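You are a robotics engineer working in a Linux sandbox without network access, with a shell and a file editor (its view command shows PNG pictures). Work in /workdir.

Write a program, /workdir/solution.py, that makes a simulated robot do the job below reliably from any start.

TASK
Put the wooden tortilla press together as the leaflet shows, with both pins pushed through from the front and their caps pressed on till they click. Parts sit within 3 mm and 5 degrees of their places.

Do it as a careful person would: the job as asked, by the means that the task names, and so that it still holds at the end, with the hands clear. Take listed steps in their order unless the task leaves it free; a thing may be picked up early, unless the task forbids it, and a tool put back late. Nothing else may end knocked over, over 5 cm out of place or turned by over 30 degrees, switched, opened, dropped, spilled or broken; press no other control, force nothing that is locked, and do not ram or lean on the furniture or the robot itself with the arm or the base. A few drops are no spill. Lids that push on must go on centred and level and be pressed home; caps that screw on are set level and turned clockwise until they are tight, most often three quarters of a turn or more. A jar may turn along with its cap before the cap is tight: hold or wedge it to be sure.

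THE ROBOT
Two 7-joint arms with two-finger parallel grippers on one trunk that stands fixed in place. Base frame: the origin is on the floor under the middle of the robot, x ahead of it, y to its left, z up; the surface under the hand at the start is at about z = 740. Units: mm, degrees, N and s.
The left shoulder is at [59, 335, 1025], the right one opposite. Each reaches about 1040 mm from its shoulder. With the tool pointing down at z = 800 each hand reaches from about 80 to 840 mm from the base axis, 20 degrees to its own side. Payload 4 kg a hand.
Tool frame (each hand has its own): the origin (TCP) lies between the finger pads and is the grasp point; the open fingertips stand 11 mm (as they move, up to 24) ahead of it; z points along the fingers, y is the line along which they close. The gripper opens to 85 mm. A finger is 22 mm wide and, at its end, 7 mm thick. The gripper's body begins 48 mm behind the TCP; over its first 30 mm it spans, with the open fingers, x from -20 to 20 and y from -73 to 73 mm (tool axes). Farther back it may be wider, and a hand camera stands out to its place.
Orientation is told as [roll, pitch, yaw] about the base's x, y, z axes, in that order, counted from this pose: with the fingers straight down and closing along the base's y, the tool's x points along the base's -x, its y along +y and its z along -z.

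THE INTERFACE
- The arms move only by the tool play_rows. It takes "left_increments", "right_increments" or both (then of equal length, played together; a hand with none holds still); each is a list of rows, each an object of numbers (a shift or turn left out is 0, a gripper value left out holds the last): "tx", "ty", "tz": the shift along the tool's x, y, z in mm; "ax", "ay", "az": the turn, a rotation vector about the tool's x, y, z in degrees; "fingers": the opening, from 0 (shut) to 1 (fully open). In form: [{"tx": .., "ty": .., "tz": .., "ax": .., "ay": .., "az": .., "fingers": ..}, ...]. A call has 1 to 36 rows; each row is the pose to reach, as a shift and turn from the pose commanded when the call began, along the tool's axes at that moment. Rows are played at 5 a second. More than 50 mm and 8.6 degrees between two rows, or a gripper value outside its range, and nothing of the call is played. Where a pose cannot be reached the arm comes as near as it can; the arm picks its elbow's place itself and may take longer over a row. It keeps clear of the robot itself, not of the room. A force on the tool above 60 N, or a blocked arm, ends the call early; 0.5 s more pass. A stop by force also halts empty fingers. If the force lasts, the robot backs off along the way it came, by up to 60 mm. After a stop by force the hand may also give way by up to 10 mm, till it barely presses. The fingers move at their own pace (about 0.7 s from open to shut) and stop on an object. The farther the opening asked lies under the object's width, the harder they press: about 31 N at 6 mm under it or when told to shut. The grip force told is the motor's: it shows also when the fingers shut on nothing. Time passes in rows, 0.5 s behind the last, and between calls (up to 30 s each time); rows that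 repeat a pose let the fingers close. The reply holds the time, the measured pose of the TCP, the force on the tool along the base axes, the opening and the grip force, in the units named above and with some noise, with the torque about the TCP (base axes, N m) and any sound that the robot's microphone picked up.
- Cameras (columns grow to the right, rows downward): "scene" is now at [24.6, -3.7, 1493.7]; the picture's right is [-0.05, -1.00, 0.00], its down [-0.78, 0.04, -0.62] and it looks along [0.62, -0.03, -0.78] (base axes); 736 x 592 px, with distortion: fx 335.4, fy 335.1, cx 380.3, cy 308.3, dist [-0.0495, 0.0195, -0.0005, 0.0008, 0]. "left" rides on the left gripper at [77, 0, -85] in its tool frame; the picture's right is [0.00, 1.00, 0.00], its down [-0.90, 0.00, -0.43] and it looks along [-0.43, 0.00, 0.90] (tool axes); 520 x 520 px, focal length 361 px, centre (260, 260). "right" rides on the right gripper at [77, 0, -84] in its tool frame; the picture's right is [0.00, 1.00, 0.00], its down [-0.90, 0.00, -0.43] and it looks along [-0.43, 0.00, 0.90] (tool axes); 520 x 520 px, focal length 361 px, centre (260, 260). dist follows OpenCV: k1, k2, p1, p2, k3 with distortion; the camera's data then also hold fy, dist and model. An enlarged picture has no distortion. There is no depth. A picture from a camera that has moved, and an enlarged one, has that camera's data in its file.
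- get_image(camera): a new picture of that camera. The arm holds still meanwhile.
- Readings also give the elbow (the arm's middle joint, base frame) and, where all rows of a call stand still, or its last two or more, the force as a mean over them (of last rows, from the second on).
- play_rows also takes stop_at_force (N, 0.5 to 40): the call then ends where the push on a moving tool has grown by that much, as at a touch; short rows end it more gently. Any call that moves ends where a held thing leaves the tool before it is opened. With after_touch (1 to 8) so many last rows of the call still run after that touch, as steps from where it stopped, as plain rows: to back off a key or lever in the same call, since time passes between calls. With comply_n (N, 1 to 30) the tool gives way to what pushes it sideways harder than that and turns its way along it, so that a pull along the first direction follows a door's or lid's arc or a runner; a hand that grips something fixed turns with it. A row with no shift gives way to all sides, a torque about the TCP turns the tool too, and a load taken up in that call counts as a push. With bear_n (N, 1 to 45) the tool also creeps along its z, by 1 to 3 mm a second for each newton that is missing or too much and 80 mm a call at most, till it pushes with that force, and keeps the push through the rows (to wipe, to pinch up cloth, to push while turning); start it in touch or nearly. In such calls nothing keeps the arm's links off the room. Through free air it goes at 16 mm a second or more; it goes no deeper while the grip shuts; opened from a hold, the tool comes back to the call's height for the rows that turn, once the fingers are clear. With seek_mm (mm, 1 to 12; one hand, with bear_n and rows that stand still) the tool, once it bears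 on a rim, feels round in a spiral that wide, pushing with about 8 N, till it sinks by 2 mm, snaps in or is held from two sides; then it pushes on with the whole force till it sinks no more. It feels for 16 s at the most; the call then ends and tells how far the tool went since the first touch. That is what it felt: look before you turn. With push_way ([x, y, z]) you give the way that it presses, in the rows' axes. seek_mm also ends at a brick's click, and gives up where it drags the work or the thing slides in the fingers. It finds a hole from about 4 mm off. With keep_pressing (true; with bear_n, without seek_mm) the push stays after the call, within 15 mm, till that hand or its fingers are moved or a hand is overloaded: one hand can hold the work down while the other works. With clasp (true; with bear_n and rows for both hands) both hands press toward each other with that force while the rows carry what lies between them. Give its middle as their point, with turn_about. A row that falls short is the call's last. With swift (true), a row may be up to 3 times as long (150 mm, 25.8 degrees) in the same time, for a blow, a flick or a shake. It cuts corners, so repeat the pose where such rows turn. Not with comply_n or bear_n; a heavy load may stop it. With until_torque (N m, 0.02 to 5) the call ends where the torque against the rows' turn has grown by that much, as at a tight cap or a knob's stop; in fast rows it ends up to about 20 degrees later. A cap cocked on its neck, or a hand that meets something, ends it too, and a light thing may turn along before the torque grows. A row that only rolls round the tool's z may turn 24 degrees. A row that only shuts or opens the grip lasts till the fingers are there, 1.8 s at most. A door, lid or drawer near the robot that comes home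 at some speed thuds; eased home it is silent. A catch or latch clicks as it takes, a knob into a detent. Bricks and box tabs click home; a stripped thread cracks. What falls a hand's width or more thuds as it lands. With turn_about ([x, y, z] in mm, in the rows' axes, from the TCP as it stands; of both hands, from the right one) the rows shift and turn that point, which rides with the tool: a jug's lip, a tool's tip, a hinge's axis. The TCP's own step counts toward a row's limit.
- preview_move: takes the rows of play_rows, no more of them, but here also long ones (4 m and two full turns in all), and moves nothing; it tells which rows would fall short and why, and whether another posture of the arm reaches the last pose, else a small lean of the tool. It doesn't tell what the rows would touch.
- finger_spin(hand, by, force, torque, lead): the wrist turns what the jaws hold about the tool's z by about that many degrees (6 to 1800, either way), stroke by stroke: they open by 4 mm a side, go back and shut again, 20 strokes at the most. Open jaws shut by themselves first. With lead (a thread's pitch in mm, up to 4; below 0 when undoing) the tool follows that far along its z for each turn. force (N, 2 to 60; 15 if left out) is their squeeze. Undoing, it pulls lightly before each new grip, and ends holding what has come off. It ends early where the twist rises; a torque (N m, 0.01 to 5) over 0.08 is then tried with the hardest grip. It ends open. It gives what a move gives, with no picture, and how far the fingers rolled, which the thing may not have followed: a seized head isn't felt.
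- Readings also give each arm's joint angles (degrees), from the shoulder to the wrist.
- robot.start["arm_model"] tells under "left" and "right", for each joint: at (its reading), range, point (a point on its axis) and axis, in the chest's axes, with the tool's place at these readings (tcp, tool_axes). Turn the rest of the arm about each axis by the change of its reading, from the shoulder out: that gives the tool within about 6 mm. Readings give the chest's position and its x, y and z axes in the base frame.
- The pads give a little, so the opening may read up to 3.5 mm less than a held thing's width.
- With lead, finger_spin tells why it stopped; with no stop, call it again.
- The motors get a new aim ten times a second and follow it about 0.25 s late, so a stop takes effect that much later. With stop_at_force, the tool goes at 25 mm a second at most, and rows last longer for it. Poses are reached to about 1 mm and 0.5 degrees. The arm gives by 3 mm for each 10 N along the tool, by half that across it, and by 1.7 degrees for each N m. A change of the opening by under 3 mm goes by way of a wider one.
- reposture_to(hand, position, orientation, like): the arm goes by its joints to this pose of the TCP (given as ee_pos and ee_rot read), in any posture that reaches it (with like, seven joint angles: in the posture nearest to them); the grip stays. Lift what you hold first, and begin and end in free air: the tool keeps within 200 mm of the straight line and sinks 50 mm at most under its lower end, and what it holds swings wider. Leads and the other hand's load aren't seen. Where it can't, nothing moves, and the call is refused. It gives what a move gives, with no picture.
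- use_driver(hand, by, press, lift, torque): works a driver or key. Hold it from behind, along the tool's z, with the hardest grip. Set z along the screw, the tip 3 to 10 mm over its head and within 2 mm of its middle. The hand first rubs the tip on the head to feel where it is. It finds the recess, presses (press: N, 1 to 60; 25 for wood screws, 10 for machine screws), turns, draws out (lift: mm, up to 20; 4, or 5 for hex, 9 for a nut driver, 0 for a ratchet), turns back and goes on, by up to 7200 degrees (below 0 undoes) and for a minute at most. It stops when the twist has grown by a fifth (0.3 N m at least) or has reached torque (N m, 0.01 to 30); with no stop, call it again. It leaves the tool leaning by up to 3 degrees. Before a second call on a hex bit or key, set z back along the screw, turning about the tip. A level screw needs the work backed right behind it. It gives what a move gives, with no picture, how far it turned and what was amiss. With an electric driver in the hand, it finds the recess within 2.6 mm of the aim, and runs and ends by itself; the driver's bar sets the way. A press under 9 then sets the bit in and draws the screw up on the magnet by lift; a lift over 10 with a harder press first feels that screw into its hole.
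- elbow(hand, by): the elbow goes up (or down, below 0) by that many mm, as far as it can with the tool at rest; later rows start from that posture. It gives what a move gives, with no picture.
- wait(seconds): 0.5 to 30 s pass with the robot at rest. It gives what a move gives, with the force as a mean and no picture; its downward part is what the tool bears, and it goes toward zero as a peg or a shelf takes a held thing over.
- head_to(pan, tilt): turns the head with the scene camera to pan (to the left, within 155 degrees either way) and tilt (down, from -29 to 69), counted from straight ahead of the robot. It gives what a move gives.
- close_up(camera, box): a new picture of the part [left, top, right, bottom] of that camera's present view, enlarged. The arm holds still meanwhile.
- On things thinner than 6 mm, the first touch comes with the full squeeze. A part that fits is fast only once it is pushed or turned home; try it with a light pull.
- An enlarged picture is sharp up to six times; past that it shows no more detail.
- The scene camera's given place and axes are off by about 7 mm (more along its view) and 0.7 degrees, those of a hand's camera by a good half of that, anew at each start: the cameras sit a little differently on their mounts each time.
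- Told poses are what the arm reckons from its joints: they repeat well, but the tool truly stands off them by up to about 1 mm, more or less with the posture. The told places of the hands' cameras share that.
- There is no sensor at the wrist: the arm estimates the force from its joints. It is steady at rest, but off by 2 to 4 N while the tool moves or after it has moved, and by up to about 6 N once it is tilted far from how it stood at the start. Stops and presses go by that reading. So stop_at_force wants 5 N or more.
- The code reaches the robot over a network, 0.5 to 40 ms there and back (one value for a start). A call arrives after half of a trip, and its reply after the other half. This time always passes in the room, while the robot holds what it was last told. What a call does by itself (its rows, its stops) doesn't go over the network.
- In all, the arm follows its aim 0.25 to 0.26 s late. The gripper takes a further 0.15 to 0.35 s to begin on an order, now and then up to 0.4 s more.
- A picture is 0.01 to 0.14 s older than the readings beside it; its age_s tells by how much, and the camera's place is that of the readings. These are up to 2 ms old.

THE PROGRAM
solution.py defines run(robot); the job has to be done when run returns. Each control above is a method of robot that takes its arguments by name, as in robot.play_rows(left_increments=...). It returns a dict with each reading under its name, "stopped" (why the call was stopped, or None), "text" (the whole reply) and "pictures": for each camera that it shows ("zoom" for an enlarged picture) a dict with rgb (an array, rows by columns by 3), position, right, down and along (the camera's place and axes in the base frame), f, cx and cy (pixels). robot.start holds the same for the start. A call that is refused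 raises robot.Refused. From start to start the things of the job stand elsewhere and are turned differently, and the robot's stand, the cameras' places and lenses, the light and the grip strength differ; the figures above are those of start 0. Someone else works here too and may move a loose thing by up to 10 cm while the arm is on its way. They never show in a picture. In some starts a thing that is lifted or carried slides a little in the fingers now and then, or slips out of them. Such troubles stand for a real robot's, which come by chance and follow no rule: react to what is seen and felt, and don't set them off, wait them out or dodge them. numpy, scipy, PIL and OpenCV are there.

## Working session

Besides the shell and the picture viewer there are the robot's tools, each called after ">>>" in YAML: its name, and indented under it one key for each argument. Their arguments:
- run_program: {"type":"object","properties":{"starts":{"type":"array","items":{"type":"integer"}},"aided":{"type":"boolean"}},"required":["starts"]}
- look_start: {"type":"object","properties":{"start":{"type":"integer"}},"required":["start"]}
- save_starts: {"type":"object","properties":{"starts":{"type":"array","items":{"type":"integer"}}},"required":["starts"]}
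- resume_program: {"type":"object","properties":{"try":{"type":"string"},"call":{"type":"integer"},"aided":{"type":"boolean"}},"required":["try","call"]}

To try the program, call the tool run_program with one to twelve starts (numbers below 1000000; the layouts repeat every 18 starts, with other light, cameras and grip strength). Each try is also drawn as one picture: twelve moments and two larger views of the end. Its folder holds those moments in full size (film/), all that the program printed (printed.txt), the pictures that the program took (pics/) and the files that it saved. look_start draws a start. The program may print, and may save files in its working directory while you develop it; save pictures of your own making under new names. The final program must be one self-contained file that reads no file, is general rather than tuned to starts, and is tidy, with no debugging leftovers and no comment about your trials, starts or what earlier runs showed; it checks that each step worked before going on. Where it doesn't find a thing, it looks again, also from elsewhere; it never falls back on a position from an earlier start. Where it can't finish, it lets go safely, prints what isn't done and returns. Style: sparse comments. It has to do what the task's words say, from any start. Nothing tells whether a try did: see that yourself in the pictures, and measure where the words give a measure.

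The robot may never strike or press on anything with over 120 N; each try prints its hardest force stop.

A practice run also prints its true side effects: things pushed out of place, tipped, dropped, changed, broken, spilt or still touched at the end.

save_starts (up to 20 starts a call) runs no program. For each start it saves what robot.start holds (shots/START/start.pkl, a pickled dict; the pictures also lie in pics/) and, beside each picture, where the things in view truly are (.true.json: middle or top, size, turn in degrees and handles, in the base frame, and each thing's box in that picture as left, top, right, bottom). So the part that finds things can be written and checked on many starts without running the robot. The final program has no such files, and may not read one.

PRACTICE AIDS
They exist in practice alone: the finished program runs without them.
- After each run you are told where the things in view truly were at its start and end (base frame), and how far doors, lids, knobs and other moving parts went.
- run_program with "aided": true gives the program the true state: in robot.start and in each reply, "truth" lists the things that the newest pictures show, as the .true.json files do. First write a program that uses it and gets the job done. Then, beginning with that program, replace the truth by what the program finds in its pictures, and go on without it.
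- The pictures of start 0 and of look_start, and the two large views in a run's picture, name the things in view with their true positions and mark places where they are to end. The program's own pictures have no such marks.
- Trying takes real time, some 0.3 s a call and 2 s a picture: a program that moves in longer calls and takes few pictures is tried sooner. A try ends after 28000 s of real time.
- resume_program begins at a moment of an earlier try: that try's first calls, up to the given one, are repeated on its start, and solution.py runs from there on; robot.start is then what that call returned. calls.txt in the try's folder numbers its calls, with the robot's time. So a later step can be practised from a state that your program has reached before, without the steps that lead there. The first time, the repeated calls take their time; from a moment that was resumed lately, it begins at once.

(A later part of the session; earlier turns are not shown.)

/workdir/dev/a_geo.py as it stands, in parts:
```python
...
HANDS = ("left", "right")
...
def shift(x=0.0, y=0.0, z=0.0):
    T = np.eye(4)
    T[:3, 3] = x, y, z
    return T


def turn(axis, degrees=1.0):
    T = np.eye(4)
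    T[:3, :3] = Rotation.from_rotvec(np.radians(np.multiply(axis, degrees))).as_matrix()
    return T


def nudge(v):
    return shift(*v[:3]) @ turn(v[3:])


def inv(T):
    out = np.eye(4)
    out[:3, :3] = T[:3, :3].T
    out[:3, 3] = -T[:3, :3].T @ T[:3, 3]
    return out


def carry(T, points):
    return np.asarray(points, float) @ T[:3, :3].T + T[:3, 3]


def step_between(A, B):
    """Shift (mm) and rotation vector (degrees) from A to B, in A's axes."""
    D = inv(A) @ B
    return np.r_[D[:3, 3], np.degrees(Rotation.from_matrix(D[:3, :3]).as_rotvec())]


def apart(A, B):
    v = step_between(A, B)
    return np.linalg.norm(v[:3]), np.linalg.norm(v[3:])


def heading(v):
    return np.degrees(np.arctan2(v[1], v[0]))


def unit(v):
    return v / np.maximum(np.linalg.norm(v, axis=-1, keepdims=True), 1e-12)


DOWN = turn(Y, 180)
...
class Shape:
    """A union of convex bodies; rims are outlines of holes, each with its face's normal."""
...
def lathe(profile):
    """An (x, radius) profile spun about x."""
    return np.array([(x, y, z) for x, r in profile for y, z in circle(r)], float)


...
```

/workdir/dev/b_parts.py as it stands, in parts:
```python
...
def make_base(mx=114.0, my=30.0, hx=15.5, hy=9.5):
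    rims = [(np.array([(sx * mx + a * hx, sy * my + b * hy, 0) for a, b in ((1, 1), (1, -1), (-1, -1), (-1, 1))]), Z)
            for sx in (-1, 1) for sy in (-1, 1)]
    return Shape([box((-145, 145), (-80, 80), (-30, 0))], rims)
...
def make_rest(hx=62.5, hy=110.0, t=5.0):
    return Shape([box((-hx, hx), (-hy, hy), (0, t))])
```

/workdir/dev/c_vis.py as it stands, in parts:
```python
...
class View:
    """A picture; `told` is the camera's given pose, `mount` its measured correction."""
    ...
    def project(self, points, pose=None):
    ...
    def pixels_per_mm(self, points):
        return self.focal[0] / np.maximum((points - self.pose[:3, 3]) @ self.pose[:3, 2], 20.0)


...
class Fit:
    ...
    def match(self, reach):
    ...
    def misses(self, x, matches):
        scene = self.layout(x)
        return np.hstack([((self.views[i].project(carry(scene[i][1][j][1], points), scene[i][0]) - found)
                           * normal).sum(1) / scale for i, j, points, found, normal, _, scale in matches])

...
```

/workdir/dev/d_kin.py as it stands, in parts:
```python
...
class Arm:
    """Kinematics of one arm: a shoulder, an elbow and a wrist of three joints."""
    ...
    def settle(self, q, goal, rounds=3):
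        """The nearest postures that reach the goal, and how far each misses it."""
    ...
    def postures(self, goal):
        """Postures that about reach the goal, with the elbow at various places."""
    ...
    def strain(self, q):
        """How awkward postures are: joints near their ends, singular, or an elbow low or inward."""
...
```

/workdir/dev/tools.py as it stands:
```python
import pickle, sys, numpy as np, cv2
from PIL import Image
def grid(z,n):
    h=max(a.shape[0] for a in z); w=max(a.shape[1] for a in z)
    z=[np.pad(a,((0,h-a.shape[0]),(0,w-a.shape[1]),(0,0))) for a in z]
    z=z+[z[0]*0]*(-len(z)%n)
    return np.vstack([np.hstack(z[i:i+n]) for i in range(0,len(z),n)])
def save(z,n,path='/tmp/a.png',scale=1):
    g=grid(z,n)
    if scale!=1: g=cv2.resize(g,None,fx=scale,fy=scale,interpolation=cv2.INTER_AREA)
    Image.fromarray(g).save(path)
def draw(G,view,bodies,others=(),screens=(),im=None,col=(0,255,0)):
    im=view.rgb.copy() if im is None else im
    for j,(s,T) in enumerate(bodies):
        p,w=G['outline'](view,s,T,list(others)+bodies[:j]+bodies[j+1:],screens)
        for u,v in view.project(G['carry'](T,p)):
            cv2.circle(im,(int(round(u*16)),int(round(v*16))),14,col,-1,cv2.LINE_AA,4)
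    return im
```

```bash
cd /workdir; cat > dev/x_bot.py <<'EOF'

import pickle
np.set_printoptions(precision=1, suppress=True, linewidth=200)
CAMERA = shift(77, 0, -85)
CAMERA[:3, :3] = Rotation.from_matrix(np.array([[0, 1, 0], [-0.903, 0, -0.43], [-0.43, 0, 0.903]]).T).as_matrix()
def rpy_of(T): return [float(a) for a in Rotation.from_matrix(T[:3, :3] @ DOWN[:3, :3].T).as_euler('xyz', degrees=True)]
class Bot:
    def __init__(s, robot):
        s.r = robot; s.last = dict(robot.start); s.log = []
        model = robot.start.get('arm_model') or ARM_MODEL
        s.arm = {h: Arm(model[h], shift(*robot.start['chest position']), sd) for h, sd in zip(HANDS, (1, -1))}
        s.cmd = {h: s.pose(h) for h in HANDS}
    def pose(s, h):
        T = shift(*s.last[h + '_ee_pos']); T[:3, :3] = Rotation.from_euler('xyz', s.last[h + '_ee_rot'], degrees=True).as_matrix() @ DOWN[:3, :3]
        return T
    def q(s, h): return np.array(s.last[h + '_joint angles'], float)
    def extra(s): return [l for l in s.last['text'].split('\n') if not l.startswith(('left_', 'right_', 'chest', 'head', 'left joints', 'right joints'))]
    def say(s, h, tag=''): print(tag, np.array(s.last[h+'_ee_pos']), 'F', s.last[h+'_ft_force'], 'w', s.last[h+'_width'], s.last[h+'_finger_force'], s.extra())
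    def jump(s, h, T):
        A = s.arm[h]; q = A.postures(T)
        if not len(q): print('no posture', T[:3, 3]); return False
        c = A.strain(q) + np.abs(q - s.q(h)).sum(1) / 500
        q = A.settle(q[[c.argmin()]], T)[0][0]; q0 = s.q(h); t0 = s.last['time']
        try: s.last = s.r.reposture_to(hand=h, position=[float(v) for v in T[:3, 3]], orientation=rpy_of(T), like=[float(v) for v in q])
        except s.r.Refused as e: print('refused', e, q0, q); return False
        s.cmd[h] = T
        print('jump', h, q - q0, 'dq', np.abs(s.q(h) - q).max().round(1), 'miss', np.array(apart(T, s.pose(h))), 'dt', round(s.last['time'] - t0, 1), s.extra()[1:])
        return True
    def go(s, h, T, f=None, step=30, ang=7.5, hold=1, **kw):
        v = step_between(s.cmd[h], T)
        n = max(1, int(np.ceil(max(np.linalg.norm(v[:3]) / step, np.linalg.norm(v[3:]) / ang))))
        rows = [dict(zip(('tx', 'ty', 'tz', 'ax', 'ay', 'az'), map(float, v * i / n)), **({} if f is None else {'fingers': f})) for i in list(range(1, n + 1)) + [n] * hold]
        s.last = s.r.play_rows(**{h + '_increments': rows}, **kw)
        s.cmd[h] = T
        if s.last['stopped'] or 'out of reach' in s.last['text']:
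            s.say(h, 'STOP'); s.cmd[h] = s.pose(h)
        return s.last
    def pic(s, cam, name, box=None):
        r = s.r.get_image(camera=cam) if box is None else s.r.close_up(camera=cam, box=box)
        pc = r['pictures'][cam if box is None else 'zoom']
        s.log.append(dict(name=name, cam=cam, pic=pc, truth=r.get('truth'), tools={h: s.pose(h) for h in HANDS}, widths={h: s.last[h+'_width'] for h in HANDS}))
        return pc
    def save(s): pickle.dump(s.log, open('log.pkl', 'wb'))
    def zoom(s, h, name, P, half):
        if h == 'scene':
            v = View(s.r.start['pictures']['scene'], h); (u, w), = v.project(np.array([P], float)); r = max(62, half * v.pixels_per_mm(np.array(P)))
            return s.pic(h, name, [int(u - r), int(w - r * .8), int(u + r), int(w + r * .8)])
        c = carry(inv(s.pose(h) @ CAMERA), P)
        r = min(260, max(44, 361.1 * half / c[2])); u, v = np.clip(260 + 361.1 * c[:2] / c[2], r, 520 - r)
        return s.pic(h, name, [int(u - r), int(v - r), int(u - r) + int(2 * r), int(v - r) + int(2 * r)])
    def view(s, h, name, P, dist, yaw, tilt, half):
        T = shift(*P) @ turn(Z, yaw) @ turn(Y, 25.46 - tilt) @ DOWN
        T = shift(*(-(T @ CAMERA)[:3, 2] * dist - T[:3, :3] @ CAMERA[:3, 3])) @ T
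        if s.jump(h, T): return s.zoom(h, name, P, half)
EOF
cat > dev/xb.sh <<'EOF'
#!/bin/bash
cd /workdir; cat dev/a_geo.py dev/b_parts.py dev/c_vis.py dev/d_kin.py dev/x_bot.py - > solution.py
EOF
chmod +x dev/xb.sh; dev/xb.sh <<'EOF'
def run(robot):
    b = Bot(robot)
    b.jump('left', shift(400,450,1050)@DOWN)
    for a in [(330,0,0),(330,70,30),(330,-50,30),(260,170,10),(380,10,45)]: b.view('right','base',[450,-22,770],*a,175)
    b.view('right','hole',[468,-134,770],230,9,30,50)
    b.view('right','hole',[432,90,770],230,9,30,50)
    b.jump('right', shift(450,-400,1050)@DOWN)
    for a in [(300,7,10),(330,97,55),(300,-83,50),(300,7,50)]: b.view('right','lid',[622,-393,770],*a,125)
    for a in [(280,14,0),(300,104,50),(300,-76,50),(300,194,50)]: b.view('right','rest',[372,-350,760],*a,125)
    for a in [(220,14,0),(240,104,55),(240,194,55)]: b.view('right','pin',[358,-295,760],*a,70)
    for a in [(220,14,0),(240,104,55),(240,194,60),(240,14,50)]: b.view('right','cap',[385,-406,760],*a,50)
    b.jump('right', shift(400,-150,1100)@turn(Z,90)@DOWN)
    b.zoom('scene','hand',[400,-150,1170],150)
    b.go('right', b.cmd['right'], f=0.25, hold=5); b.say('right')
    b.zoom('scene','hand',[400,-150,1170],150); b.pic('right','fingers')
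    b.jump('right', shift(400,-150,1100)@turn(Z,0)@DOWN)
    b.zoom('scene','hand',[400,-150,1170],150)
    b.jump('right', shift(350,-100,1100)@turn(X,60)@turn(Z,90)@DOWN)
    b.zoom('scene','hand',[350,-160,1140],150)
    b.jump('right', shift(400,-450,1100)@DOWN)
    for a in [(330,0,0),(330,70,30),(330,-50,30),(260,170,10),(380,10,45)]: b.view('left','base',[450,-22,770],*a,175)
    for a in [(330,-6,0),(330,84,45),(330,-96,40)]: b.view('left','lever',[419,228,760],*a,155)
    for a in [(280,3,45),(280,93,50),(280,183,50)]: b.view('left','post',[682,255,792],*a,62)
    for a in [(240,-7,55),(240,83,55),(240,-7,10)]: b.view('left','block',[646,369,765],*a,35)
    b.save()
EOF
```

```text
(no output)
```

>>> run_program:
  starts: [3]
  aided: true

```text
start 3: the program ran to its end; ended at 283 s after 80 calls; force stops 0; side effects: none; picture: runs/005_start3/film.png
truly, at the start (base frame, mm): wooden press base middle [450.0, -22.0, 755.0], turned -81.0 degrees; short hinge block middle [396.0, 311.0, 765.0], turned 158.0 degrees; tall lever post middle [682.0, 255.0, 792.0], turned -176.0 degrees; short hinge block middle [646.0, 369.0, 765.0], turned -97.0 degrees; tall lever post middle [371.0, 380.0, 792.0], turned -177.0 degrees; wooden press lid middle [622.0, -393.0, 766.0], turned -173.0 degrees; wooden press lever middle [419.0, 228.0, 753.0], turned 174.0 degrees; wooden hinge pin middle [352.0, -268.0, 761.0], turned -76.0 degrees; wooden hinge pin middle [365.0, -321.0, 761.0], turned -76.0 degrees; pin cap middle [379.0, -380.0, 761.0], turned -76.0 degrees; pin cap middle [392.0, -433.0, 761.0], turned -76.0 degrees; pin rest middle [372.0, -350.0, 750.0], turned -76.0 degrees; leaflet middle [756.0, -65.0, 873.0], turned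 -89.0 degrees
truly, at the end (base frame, mm): wooden press base middle [450.0, -22.0, 755.0], turned -81.0 degrees; short hinge block middle [396.0, 311.0, 765.0], turned 158.0 degrees; tall lever post middle [678.0, 310.0, 749.0], turned -176.0 degrees; short hinge block middle [646.0, 369.0, 765.0], turned -97.0 degrees; tall lever post middle [371.0, 380.0, 792.0], turned -177.0 degrees; wooden press lid middle [622.0, -393.0, 766.0], turned -173.0 degrees; wooden press lever middle [419.0, 228.0, 753.0], turned 174.0 degrees; wooden hinge pin middle [352.0, -268.0, 761.0], turned -76.0 degrees; wooden hinge pin middle [365.0, -321.0, 761.0], turned -76.0 degrees; pin cap middle [379.0, -380.0, 761.0], turned -76.0 degrees; pin cap middle [392.0, -433.0, 761.0], turned -76.0 degrees; pin rest middle [372.0, -350.0, 750.0], turned -76.0 degrees; leaflet middle [757.0, -64.0, 873.0], turned -89.0 degrees
1  67.4  -3. ] dq 0.9 miss [0.7 0.3] dt 4.1 []
jump right [   1.3  -25.1   78.1    6.1  -57.8  -28.7 -177.8] dq 0.6 miss [0.6 0.3] dt 9.6 []
jump right [ 53.2  -9.4 -31.1  21.5  52.   -8.9  65.3] dq 0.3 miss [0.4 0.3] dt 4.0 []
jump right [-13.3  20.6  31.4 -43.7 -31.8  23.8 -24. ] dq 0.3 miss [0.3 0.2] dt 2.6 []
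jump right [-30.7  11.4 -64.2  22.3  33.1  -1.6 135.5] dq 0.9 miss [0.5 0.4] dt 7.6 []
jump right [  -2.4  -21.7   63.8   14.   -61.1  -24.3 -174.6] dq 1.5 miss [0.5 0.3] dt 9.4 []
jump right [ 38.   12.7  -1.7 -27.8  27.5  20.6  31.9] dq 0.2 miss [0.3 0.3] dt 2.5 []
jump right [   8.7   -3.3   36.7   11.6  -13.4   -7.9 -148.4] dq 1.4 miss [0.4 0.3] dt 8.1 []
jump right [-58.2  -2.1 -37.8  -0.8  -6.6  -2.3 117.2] dq 1.3 miss [0.3 0.5] dt 6.7 []
jump right [ 36.9  12.3  -1.4 -22.1  27.3  17.9  39.3] dq 0.4 miss [0.5 0.3] dt 2.7 []
no posture [ 308.8 -425.   868.9]
jump right [  29.2  -41.9    0.3   13.1   -8.5   -5.  -130.4] dq 1.2 miss [0.6 0.1] dt 7.2 []
 [ 399.8 -149.5 1099.9] F [0.4, -2.1, -0.7] w 21.6 0.1 ['time: 161.6']
jump right [ -1.1  -0.   -1.2  -0.    0.1  -0.1 269.9] dq 2.8 miss [0.2 0.1] dt 14.2 []
jump right [ -32.7   -4.2    3.1   35.7  -61.7   -6.4 -205.9] dq 1.6 miss [0.5 0.3] dt 11.1 []
jump right [ 33.5   2.7  53.7 -30.4  54.4   6.2 -97.7] dq 1.5 miss [0.3 0.2] dt 5.7 []
jump left [ 99.1  14.8  73.  -61.2 -35.9  18.1 -16.1] dq 2.1 miss [0.3 0.3] dt 5.0 []
jump left [   2.9   -5.7  -31.8   27.    39.1  -18.9 -103.7] dq 3.1 miss [0.5 0.3] dt 5.9 []
jump left [-34.3  -1.4 -30.4  33.8   8.3  -9.2 109.4] dq 0.6 miss [0.6 0.1] dt 6.3 []
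jump left [  18.5   -8.2   29.7    0.8    2.5  -20.2 -221.8] dq 0.4 miss [0.4 0.3] dt 11.9 []
jump left [ 25.4 -12.8   7.6   1.7 -10.9  11.  146.1] dq 0.3 miss [0.4 0.2] dt 8.1 []
jump left [-51.   17.   -0.4 -23.2 -21.8  25.9  81.5] dq 0.2 miss [0.5 0.3] dt 4.8 []
jump left [  25.    -3.5   -5.2   16.9   21.7  -12.4 -130.4] dq 2.8 miss [0.3 0.2] dt 7.2 []
jump left [-27.1 -22.2  53.7  15.7 -56.8 -23.5 -82.3] dq 1.5 miss [0.4 0.2] dt 4.8 []
jump left [  8.1   8.8 -24.1  -5.7  42.2 -22.7 206.2] dq 2.1 miss [0.6 0.2] dt 11.0 []
jump left [ 34.1  42.6  27.2 -86.7  -6.   68.3 -76.8] dq 1.0 miss [0.6 0.1] dt 4.6 []
no posture [791.  260.7 926.6]
jump left [-77.5 -27.8 -58.3 106.6  62.2 -81.   53.5] dq 1.0 miss [0.5 0.1] dt 5.6 []
jump left [ 56.3  12.3  28.7 -49.8 -32.8  53.6 -68. ] dq 1.7 miss [0.6 0.2] dt 4.1 []
jump left [   1.9    9.2   67.8  -33.   -80.2   22.6 -209.7] dq 1.4 miss [0.6 0.1] dt 11.2 []
```

```bash
cd /workdir; cat > dev/meas2.py <<'EOF'
import sys; sys.path.insert(0,'dev')
from tools import *
import inspect
for f in ('a_geo','b_parts','c_vis'): exec(open(f'dev/{f}.py').read())
np.set_printoptions(precision=2,suppress=True,linewidth=200)
L=pickle.load(open('runs/005_start3/log.pkl','rb'))
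def views(name,cam): return [View(l['pic'],cam) for l in L if l['name'] in name.split() and l['cam']==cam]
def segdist(view,shape,T,found,normal,pose):
    eye=carry(inv(T),pose[:3,3])
    facing=(shape.normals*unit(eye-shape.ends.mean(1))[:,None]).sum(2)
    rim=(facing.max(1)>0)&(facing.min(1)<=0)
    e=view.project(carry(T,shape.ends[rim|(shape.sharp&(facing.min(1)>0.1))]),pose)
    d=e[:,1]-e[:,0]; t=np.clip(((found[:,None]-e[:,0])*d).sum(2)/np.maximum((d*d).sum(1),1e-9),0,1)
    v=e[:,0]+t[...,None]*d-found[:,None]
    k=(np.linalg.norm(v,axis=2)+5*np.abs(normal@unit(d).T)).argmin(1)
    return (v[np.arange(len(k)),k]*normal).sum(1)
def fitdims(make,free,vs,lay,spread,start=None,reaches=(5,4,3,3,2,2,1.5,1.5,1,1,.7,.7,.7),**kw):
    dims={k:p.default for k,p in inspect.signature(make).parameters.items()}; dims.update(kw)
    x=np.zeros(len(spread)) if start is None else start.copy(); spread=np.array(spread,float)
    for reach in reaches:
        sh=make(**dims); F=Fit(vs,lambda x:lay(x,sh),spread,start=x,reaches=()); ms=F.match(reach)
        r=F.misses(x,ms); J=[(F.misses(x+.01*e,ms)-r)*100 for e in np.eye(len(x))]
        sc=lay(x,sh)
        f=lambda s:np.hstack([segdist(vs[m[0]],s,sc[m[0]][1][m[1]][1],m[3],m[4],sc[m[0]][0])/m[6] for m in ms])
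        r0=f(sh)
        for k in free: J.append(np.clip((f(make(**{**dims,k:dims[k]+.02}))-r0)*50,-1.6,1.6))
        J=np.array(J).T; w0=np.hstack([m[5] for m in ms]); P=np.r_[spread**-2,np.ones(len(free))*.3]; st=np.zeros(J.shape[1])
        for _ in range(4):
            w=w0/(1+((r+J@st)/max(.3,.35*reach))**2)**2; N=J.T@(J*w[:,None])+np.diag(P)
            st=-np.linalg.solve(N,J.T@(w*r)+np.r_[x/spread**2,np.zeros(len(free))])
        x=x+st[:len(x)]
        for k,d in zip(free,st[len(x):]): dims[k]+=d
    sh=make(**dims); F=Fit(vs,lambda x:lay(x,sh),spread,start=x,reaches=())
    print(make.__name__,{k:round(float(dims[k]),2) for k in free},'q',round(F.quality,2),'x',x[:10])
    return x,sh,[draw(globals(),v,b) for v,(p,b) in zip(vs,lay(x,sh))]
mount={}
B0=shift(450,-22,770)@turn(Z,-81)
J=[.3,.3,.3,.04,.04,.04]
for h in HANDS:
    vs=views('base hole',h)
    def lay(x,sh):
        m=nudge(x[:6]); B=B0@nudge([*x[6:9],0,0,x[9]])
        return [(v.told@m@nudge(x[10+6*i:16+6*i]),[(sh,B)]) for i,v in enumerate(vs)]
    sp=[4,4,8,.5,.5,.5,5,5,3,3]+J*len(vs)
    F=Fit(vs,lambda x:lay(x,make_base()),sp,reaches=(12,10,8,6,4,3,2))
    x,sh,ims=fitdims(make_base,['mx','my','hx','hy'],vs,lay,sp,F.x,reaches=(2,1.5,1,1,.7,.7))
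    mount[h]=nudge(x[:6]); print((B0@nudge([*x[6:9],0,0,x[9]]))[:3,3])
def obj(make,free,names,h,poses,dof=(3,3,.5,.01,.01,2),**kw):
    vs=views(names,h); n=6*len(poses)
    lay=lambda x,sh:[(v.told@mount[h]@nudge(x[n+6*i:n+6+6*i]),[(sh,P@nudge(x[6*k:6*k+6])) for k,P in enumerate(poses)]) for i,v in enumerate(vs)]
    x,sh,ims=fitdims(make,free,vs,lay,list(dof)*len(poses)+J*len(vs),**kw)
    for k,P in enumerate(poses): T=P@nudge(x[6*k:6*k+6]); print('   at',T[:3,3],round(heading(T[:3,0]),2))
    return ims,[(v.told@mount[h]@nudge(x[n+6*i:n+6+6*i])) for i,v in enumerate(vs)],vs
if __name__=='__main__':
    ims=[]
    ims+=obj(make_lid,'x0 x1 top tw a b c d rw rt hole'.split(),'lid','right',[shift(622,-393,752)@turn(Z,-173)@shift(-100)])[0]
    ims+=obj(make_lever,'x1 w r0 r1 r2 hole'.split(),'lever','left',[shift(419,228,753)@turn(Z,174)@shift(129.5)@turn(Z,180)])[0]
    ims+=obj(make_block,'foot r half hole'.split(),'block','left',[shift(646,369,774)@turn(Z,-97)])[0][:2]
    R=shift(372,-350,740)@turn(Z,14)
    ims+=obj(make_rest,'hx hy t'.split(),'rest','right',[R])[0][1:2]
    ims+=obj(make_pin,'head r ch rs L tl tr'.split(),'pin','right',[R@shift(-35,y,21) for y in (85,30)],dof=(3,3,2,.01,.3,2))[0][:1]
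    ims+=obj(make_cap,'L r ch cr hole'.split(),'cap','right',[R@shift(-10.5,y,21) for y in (-30.5,-85.5)],dof=(3,3,2,.01,.3,2))[0]
    save(ims[1:4]+ims[5:6]+ims[7:9]+ims[10:],4,scale=.9)
EOF
python3 dev/meas2.py
```

```text
make_base {'mx': 114.25, 'my': 29.91, 'hx': 15.14, 'hy': 9.14} q 0.9 x [-1.49  2.05 -5.36  0.05  0.03 -0.01  0.62 -0.89 -1.26 -0.02]
[449.22 -22.75 768.74]
make_base {'mx': 114.37, 'my': 29.91, 'hx': 15.24, 'hy': 9.31} q 0.94 x [ 2.44 -0.1  12.52 -0.29 -0.19  0.14  0.98 -0.56  1.26 -0.19]
[449.6  -23.06 771.26]
make_lid {'x0': 40.18, 'x1': 211.95, 'top': 11.63, 'tw': 20.15, 'a': 50.12, 'b': 65.06, 'c': 185.19, 'd': 200.21, 'rw': 16.02, 'rt': 40.11, 'hole': 5.51} q 0.85 x [ 0.23  1.38  1.28  0.   -0.   -0.19 -0.17 -0.1   0.17  0.01]
   at [ 721.19 -382.22  753.28] -173.19
make_lever {'x1': 182.98, 'w': 19.41, 'r0': 9.72, 'r1': 12.61, 'r2': 6.64, 'hole': 5.43} q 0.72 x [ 0.95 -0.27 -0.54 -0.    0.   -0.01 -0.1   0.02  0.   -0.  ]
   at [291.12 241.17 752.46] -6.01
make_block {'foot': 34.53, 'r': 14.86, 'half': 8.84, 'hole': 5.78} q 0.97 x [ 0.56 -0.33 -0.7   0.   -0.    0.34 -0.09  0.13 -0.   -0.01]
   at [645.6  368.48 773.3 ] -96.66
make_rest {'hx': 64.39, 'hy': 109.18, 't': 5.04} q 0.56 x [-0.17  1.42 -0.   -0.   -0.   -0.25  0.1  -0.19 -0.11  0.02]
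   at [ 371.49 -348.66  740.  ] 13.75
make_pin {'head': 22.13, 'r': 10.87, 'ch': 1.97, 'rs': 5.07, 'L': 91.71, 'tl': 3.0, 'tr': 3.09} q 0.94 x [ 0.04 -1.29  1.24  0.   -0.09 -0.15 -0.18 -1.18  1.16 -0.  ]
   at [ 317.83 -277.23  762.24] 13.85
   at [ 330.89 -330.55  762.16] 13.81
make_cap {'L': 20.91, 'r': 10.97, 'ch': 2.92, 'cr': 3.3, 'hole': 6.5} q 0.96 x [-0.61 -1.1   1.11 -0.    0.01 -0.01 -0.79 -1.13  1.18 -0.  ]
   at [ 368.86 -383.35  762.11] 13.99
   at [ 382.   -436.78  762.18] 13.87
```

View /tmp/a.png

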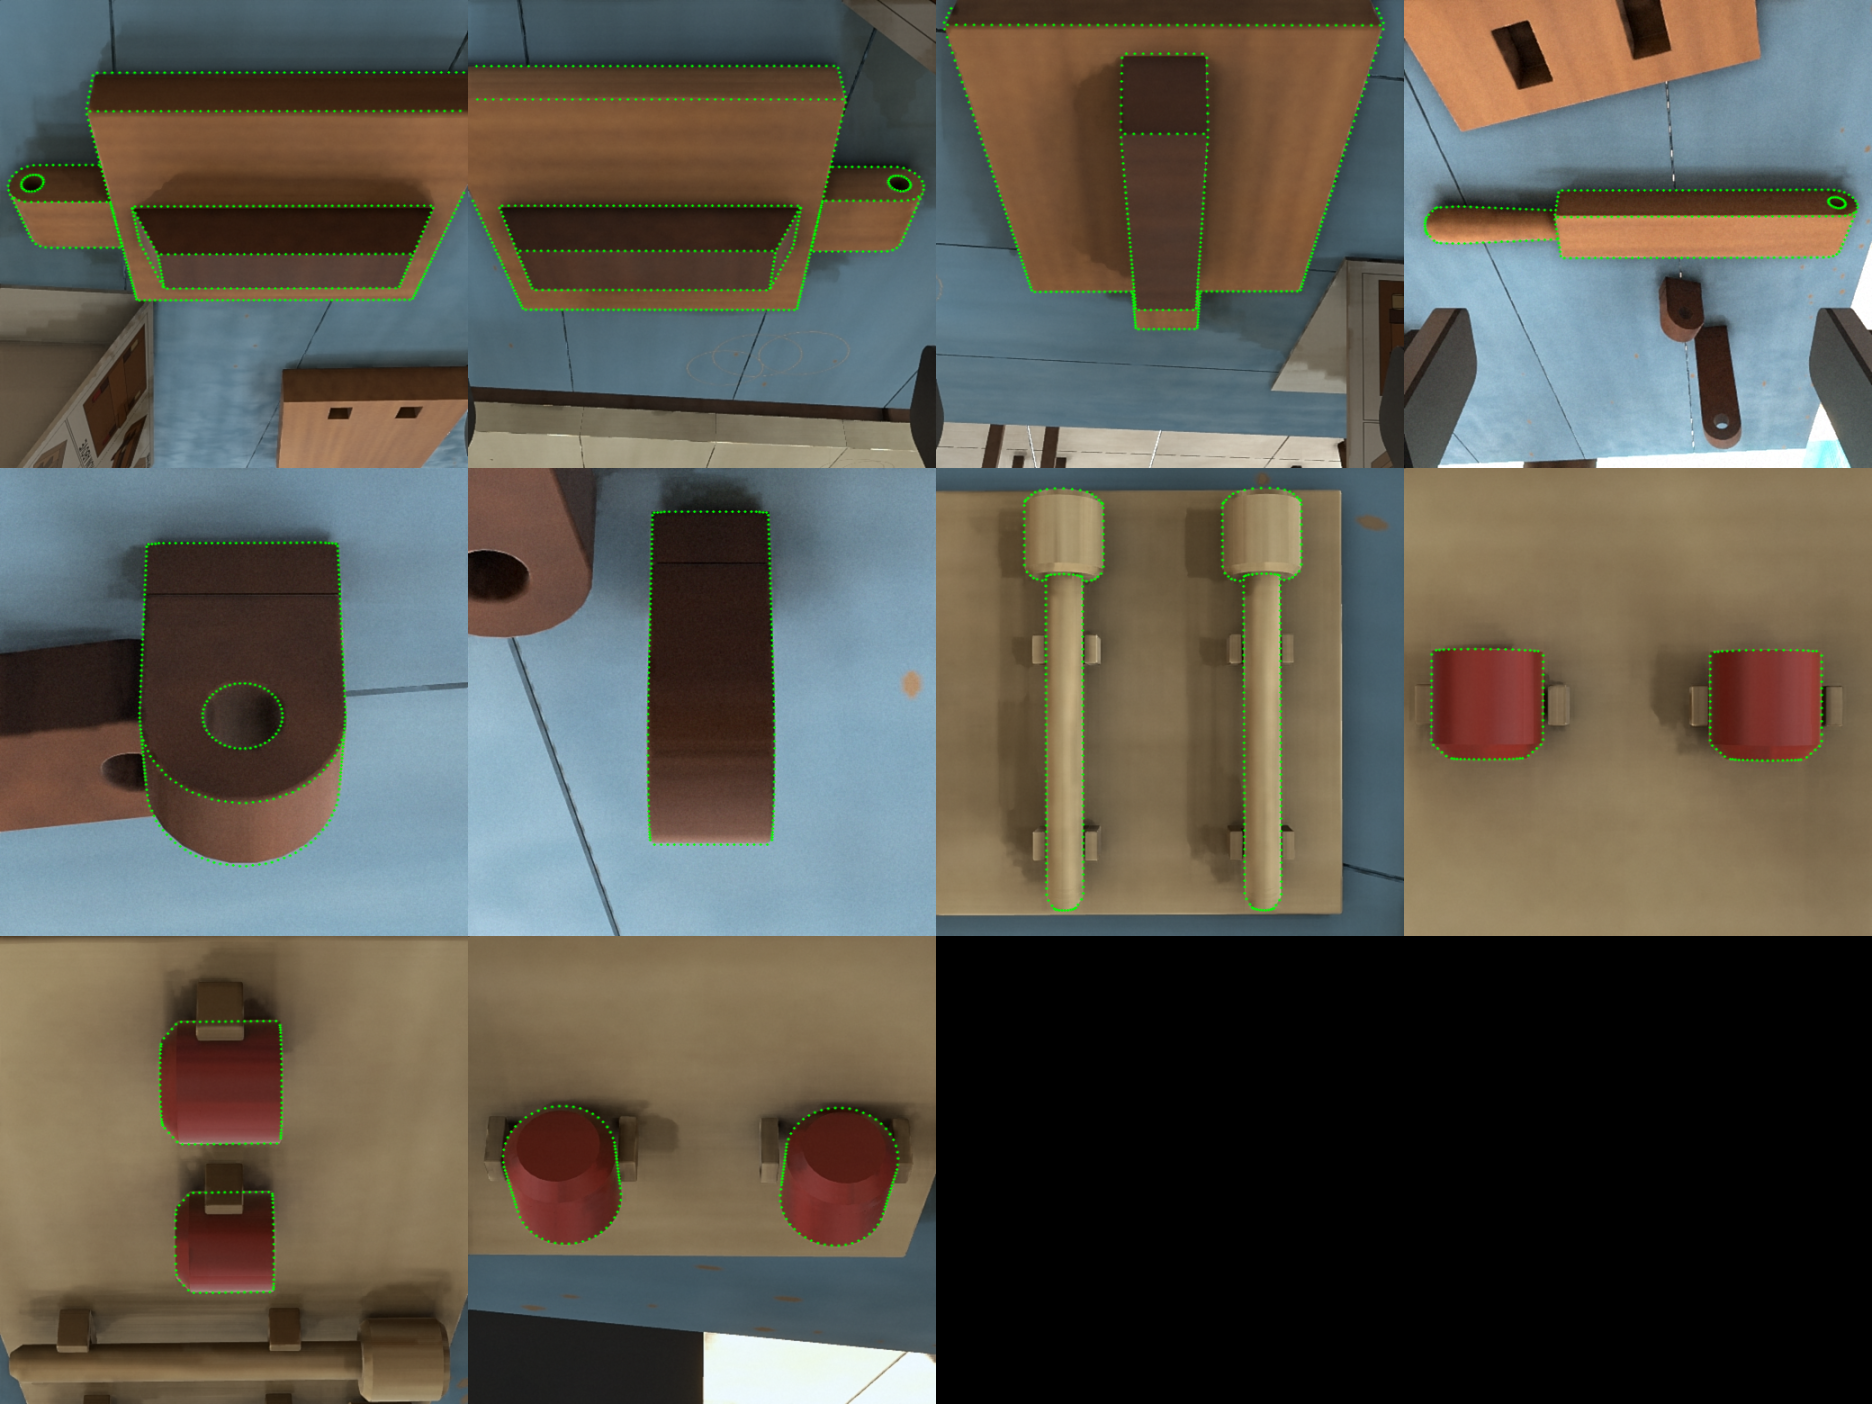

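```bash
cd /workdir; cat > dev/meas3.py <<'EOF'
exec(open('dev/meas2.py').read().split("if __name__")[0])
R=shift(372,-350,740)@turn(Z,14)
def make_sup(yi=11.5,zi=19.,yo=15.,zo=19.5,yb=13.,hl=4.,L=21.,xc=10.5):
    s=[lathe([(0,11),(18,11),(21,7.8)])]
    for sd in(-1,1): s.append(np.array([(xc+x,sd*y,z-21) for x in(-hl,hl) for y,z in((yi,zi),(yo,zo),(yb,5),(yb-3.5,5))]))
    return Shape(s)
ims=obj(make_sup,'yi zi yo zo yb hl xc'.split(),'cap','right',[R@shift(-11.2,y,22.1) for y in (-31.6,-86.6)],dof=(3,3,2,.01,.3,2))[0]
def make_rest2(hx=62.5,hy=110.,t=5.):return make_rest(hx,hy,t)
ims2=obj(make_rest,'hx hy t'.split(),'rest','right',[R@shift(0,-1,1.2)],reaches=(3,3,2,2,1.5,1.5,1,1,.7,.7,.7),t=3.)[0]
def make_b2(m1=114.3,m2=114.3,y1=30.,y2=30.,hx=15.2,hy=9.2):
    rims = [(np.array([(mx + a * hx, sy * my + b * hy, 0) for a, b in ((1, 1), (1, -1), (-1, -1), (-1, 1))]), Z) for mx,my in ((-m1,y1),(m2,y2)) for sy in (-1, 1)]
    return Shape([box((-145, 145), (-80, 80), (-30, 0))], rims)
for h in HANDS: obj(make_b2,'m1 m2 y1 y2 hx hy'.split(),'base hole',h,[shift(449.4,-23,770)@turn(Z,-81.1)],dof=(2,2,2,.01,.01,1),reaches=(2,1.5,1,1,.7,.7))
save(ims+ims2[1:2]+ims2[3:4],3,scale=.8)
# hand
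def hand_boxes(w):
    tip=11+13*np.sqrt(1-(w/85.5)**2)
    s=[]
    for sd in(-1,1):
        s.append(box((-11,11),(sd*w/2,sd*(w/2+7)),(tip-38,tip)))
    s+= [box((-20,20),(-73,73),(-78,-48)), box((64,96),(-46,46),(-110,-82)), lathe([(-310,45),(-142,45)])[:,::-1],lathe([(-142,38),(-70,38)])[:,::-1]]
    return Shape(s)
ims=[]
for l in L:
    if l['name'] in('hand','fingers'):
        v=View(l['pic'],l['cam'],mount.get(l['cam'])); 
        ims.append(draw(globals(),v,[(hand_boxes(l['widths']['right']),l['tools']['right'])]))
save(ims,3,'/tmp/b.png',.85)
EOF
python3 dev/meas3.py
```

```text
make_base {'mx': 114.25, 'my': 29.91, 'hx': 15.14, 'hy': 9.14} q 0.9 x [-1.49  2.05 -5.36  0.05  0.03 -0.01  0.62 -0.89 -1.26 -0.02]
[449.22 -22.75 768.74]
make_base {'mx': 114.37, 'my': 29.91, 'hx': 15.24, 'hy': 9.31} q 0.94 x [ 2.44 -0.1  12.52 -0.29 -0.19  0.14  0.98 -0.56  1.26 -0.19]
[449.6  -23.06 771.26]
make_sup {'yi': 10.44, 'zi': 21.12, 'yo': 14.59, 'zo': 20.68, 'yb': 14.91, 'hl': 4.02, 'xc': 10.45} q 0.81 x [ 0.03  0.01  0.01  0.    0.01  0.03 -0.15 -0.02  0.05  0.  ]
   at [ 368.81 -383.35  762.11] 14.03
   at [ 381.94 -436.79  762.15] 13.87
make_rest {'hx': 64.23, 'hy': 110.15, 't': 3.87} q 0.55 x [-0.1   0.36  0.43  0.    0.   -0.25 -0.3  -0.13  0.06  0.01]
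   at [ 372.06 -350.65  741.63] 13.75
make_b2 {'m1': 114.44, 'm2': 114.02, 'y1': 29.91, 'y2': 29.91, 'hx': 15.12, 'hy': 9.13} q 0.9 x [-0.2  -0.14 -1.24 -0.   -0.    0.08  0.17 -0.14  0.12  0.02]
   at [449.23 -22.82 768.76] -81.02
make_b2 {'m1': 114.54, 'm2': 114.13, 'y1': 29.87, 'y2': 29.93, 'hx': 15.22, 'hy': 9.31} q 0.94 x [ 0.14  0.19  1.25 -0.    0.   -0.09  0.12 -0.09  0.13  0.01]
   at [449.61 -23.11 771.25] -81.19
```

View /tmp/a.png

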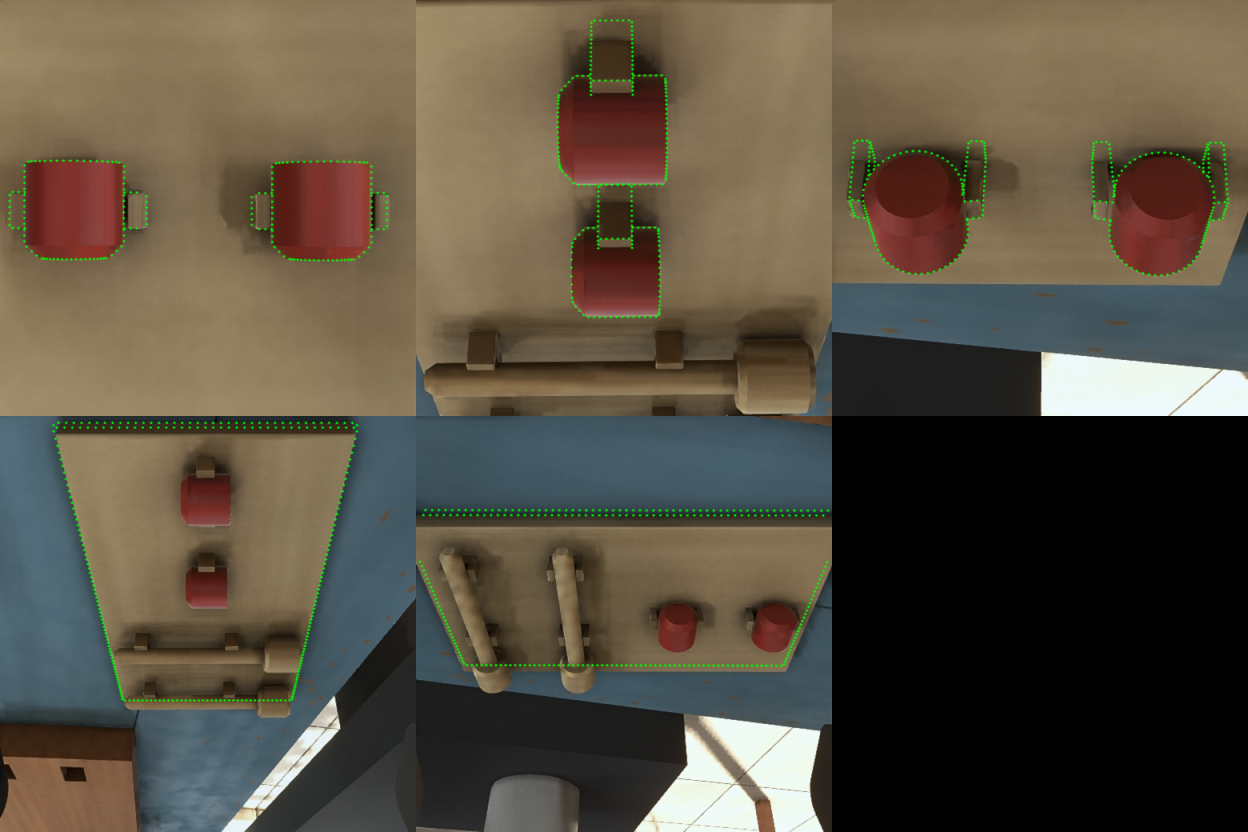

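View /tmp/b.png

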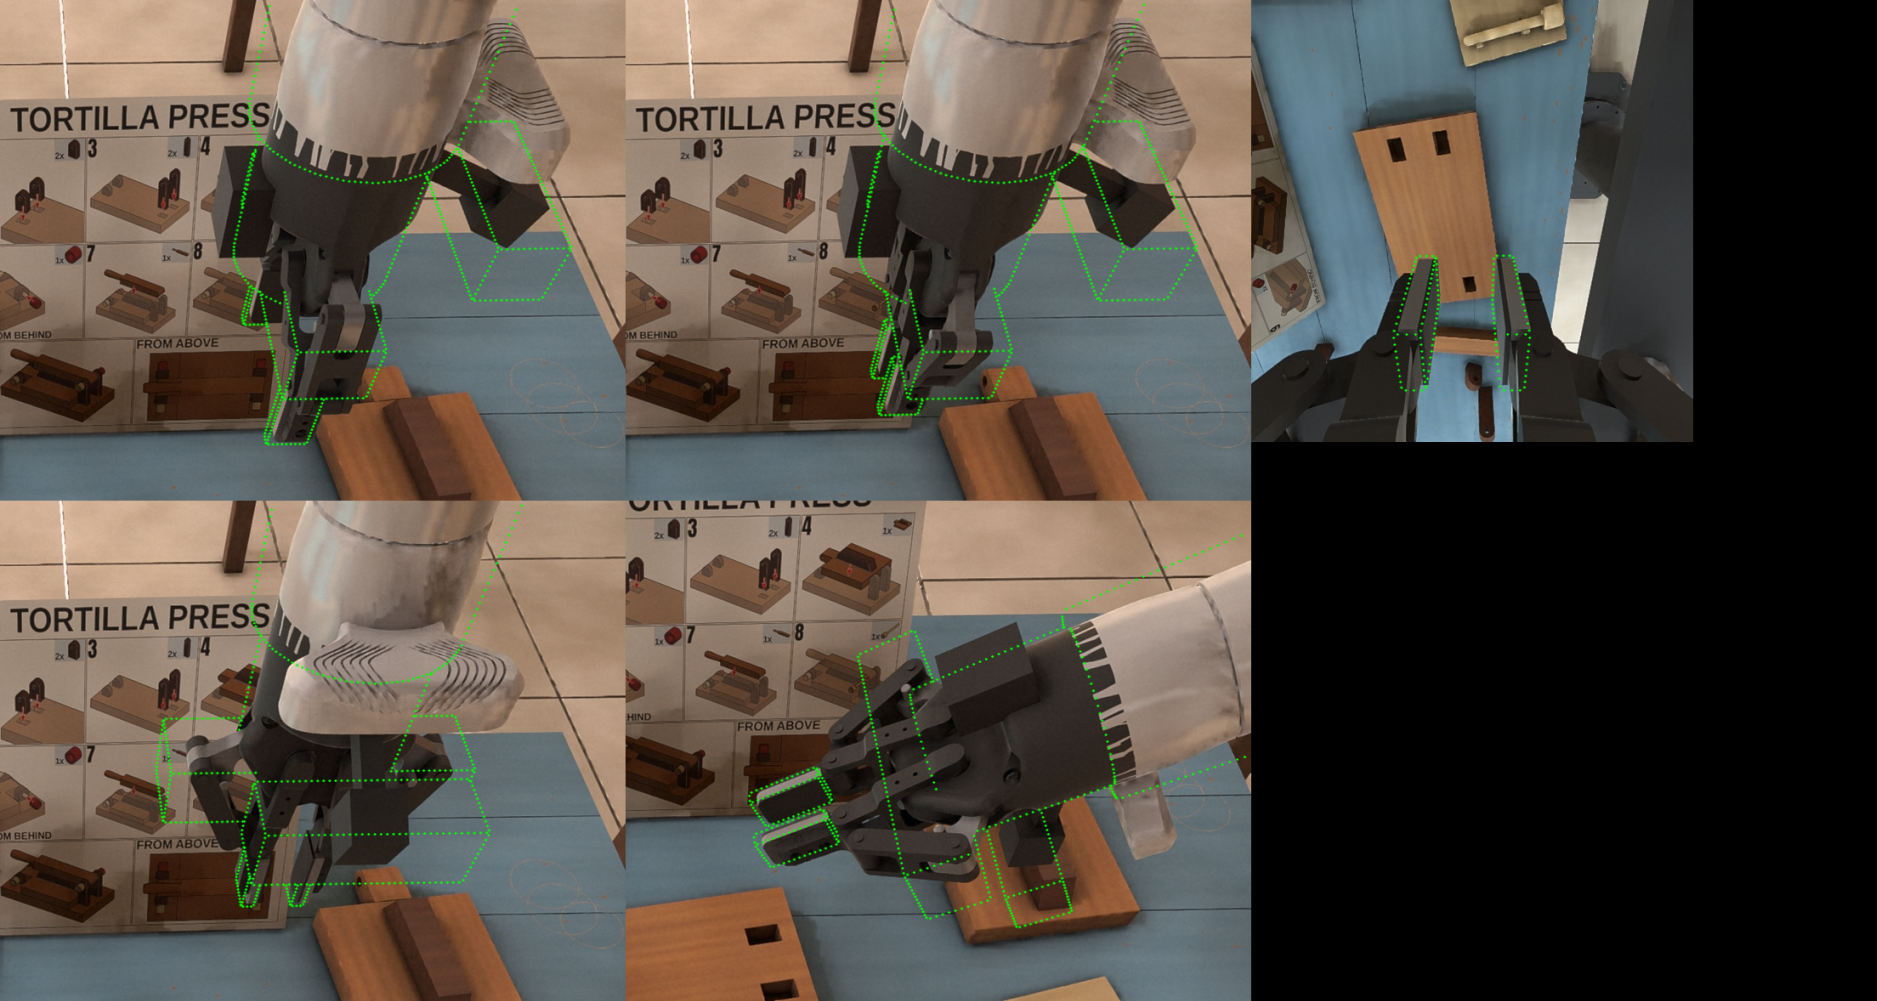

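```bash
cd /workdir; cat > dev/x_exp.py <<'EOF'
def up(T, z): return shift(0, 0, z) @ T
B = shift(449.4, -22.9, 770) @ turn(Z, -81.1)
def truth(b, name):
    r = b.r.get_image(camera='scene')
    print('   truth', [(t['name'].split()[-1], t['centre'], t['yaw'], t['tilt']) for t in r['truth'] if t['name'].split()[-1] in name])
def best(b, h, P, Q, Gs, alts=(np.eye(4),)):
    def c(T):
        q = b.arm[h].postures(T); return b.arm[h].strain(q).min() if len(q) else 99
    return min(((G, Q @ S) for G in Gs for S in alts), key=lambda a: c(P @ a[0]) + c(a[1] @ a[0]) + apart(P, a[1])[1] / 200)
def pick(b, h, T, w):
    b.jump(h, up(T, 160)); b.go(h, up(T, 160), f=(w + 18) / 85, hold=3); b.go(h, up(T, 20)); b.go(h, T, step=5, stop_at_force=10)
    b.go(h, b.cmd[h], f=0, hold=5); b.say(h, 'grip'); b.go(h, up(T, 160)); b.say(h, 'lift')
def press(b, h, T0, way, dists):
    for d in dists:
        b.go(h, shift(*(way * d)) @ T0, step=2, hold=3, stop_at_force=35)
        print('  cmd', d, 'is', round((b.pose(h)[:3, 3] - T0[:3, 3]) @ way, 1), 'F', b.last[h + '_ft_force'], b.last[h+'_wrist_torque'], 'w', b.last[h + '_width'], [e for e in b.extra()[1:] if 'mean' not in e])
        if b.last['stopped']: break
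def release(b, h, w):
    b.go(h, b.pose(h), f=(w + 12) / 85, hold=4); b.go(h, up(b.pose(h), 30), step=10); b.go(h, up(b.pose(h), 130))
FL = (np.eye(4), turn(Z, 180))
EOF
(cat dev/x_exp.py; cat <<'EOF'
def run(robot):
    b = Bot(robot)
    b.jump('right', shift(400,-450,1100)@DOWN)
    h='left'
    for (x,y,yaw,foot,mx,my) in [(645.6,368.5,-96.7,34.5,-1,1),(396,311,158,34.5,-1,-1),(682,255,-176,88.5,1,1),(371,380,-177,88.5,1,-1)]:
        P = shift(x,y,740+foot)@turn(Z,yaw); Q = B@shift(114.3*mx,30*my,foot-22)
        G,Q = best(b,h,P,Q,[shift(0,0,15)@S@DOWN for S in FL],FL)
        pick(b,h,P@G,18)
        b.jump(h,up(Q@G,150)); b.go(h,up(Q@G,30)); b.zoom(h,'above',carry(Q,[0,0,22-foot]),45)
        press(b,h,Q@G,-Z,[-22,-19,-15,-10,-6,-3,0,2,4,7,10])
        release(b,h,18); truth(b,'block post base')
    b.jump('left', shift(400,450,1100)@DOWN)
    h='right'
    P=shift(721.2,-382.2,752)@turn(Z,-173.1); Q=B@shift(-114.3,0,12)
    G,Q = best(b,h,P,Q,[shift(118,0,38)@S@DOWN for S in FL])
    pick(b,h,P@G,32); b.jump(h,up(Q@G,160)); b.go(h,up(Q@G,40)); b.pic(h,'lid')
    press(b,h,Q@G,-Z,[-20,-10,-3,0,2,4]); release(b,h,32); truth(b,'lid base')
    b.save()
EOF
) | dev/xb.sh
```

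```text
(no output)
```

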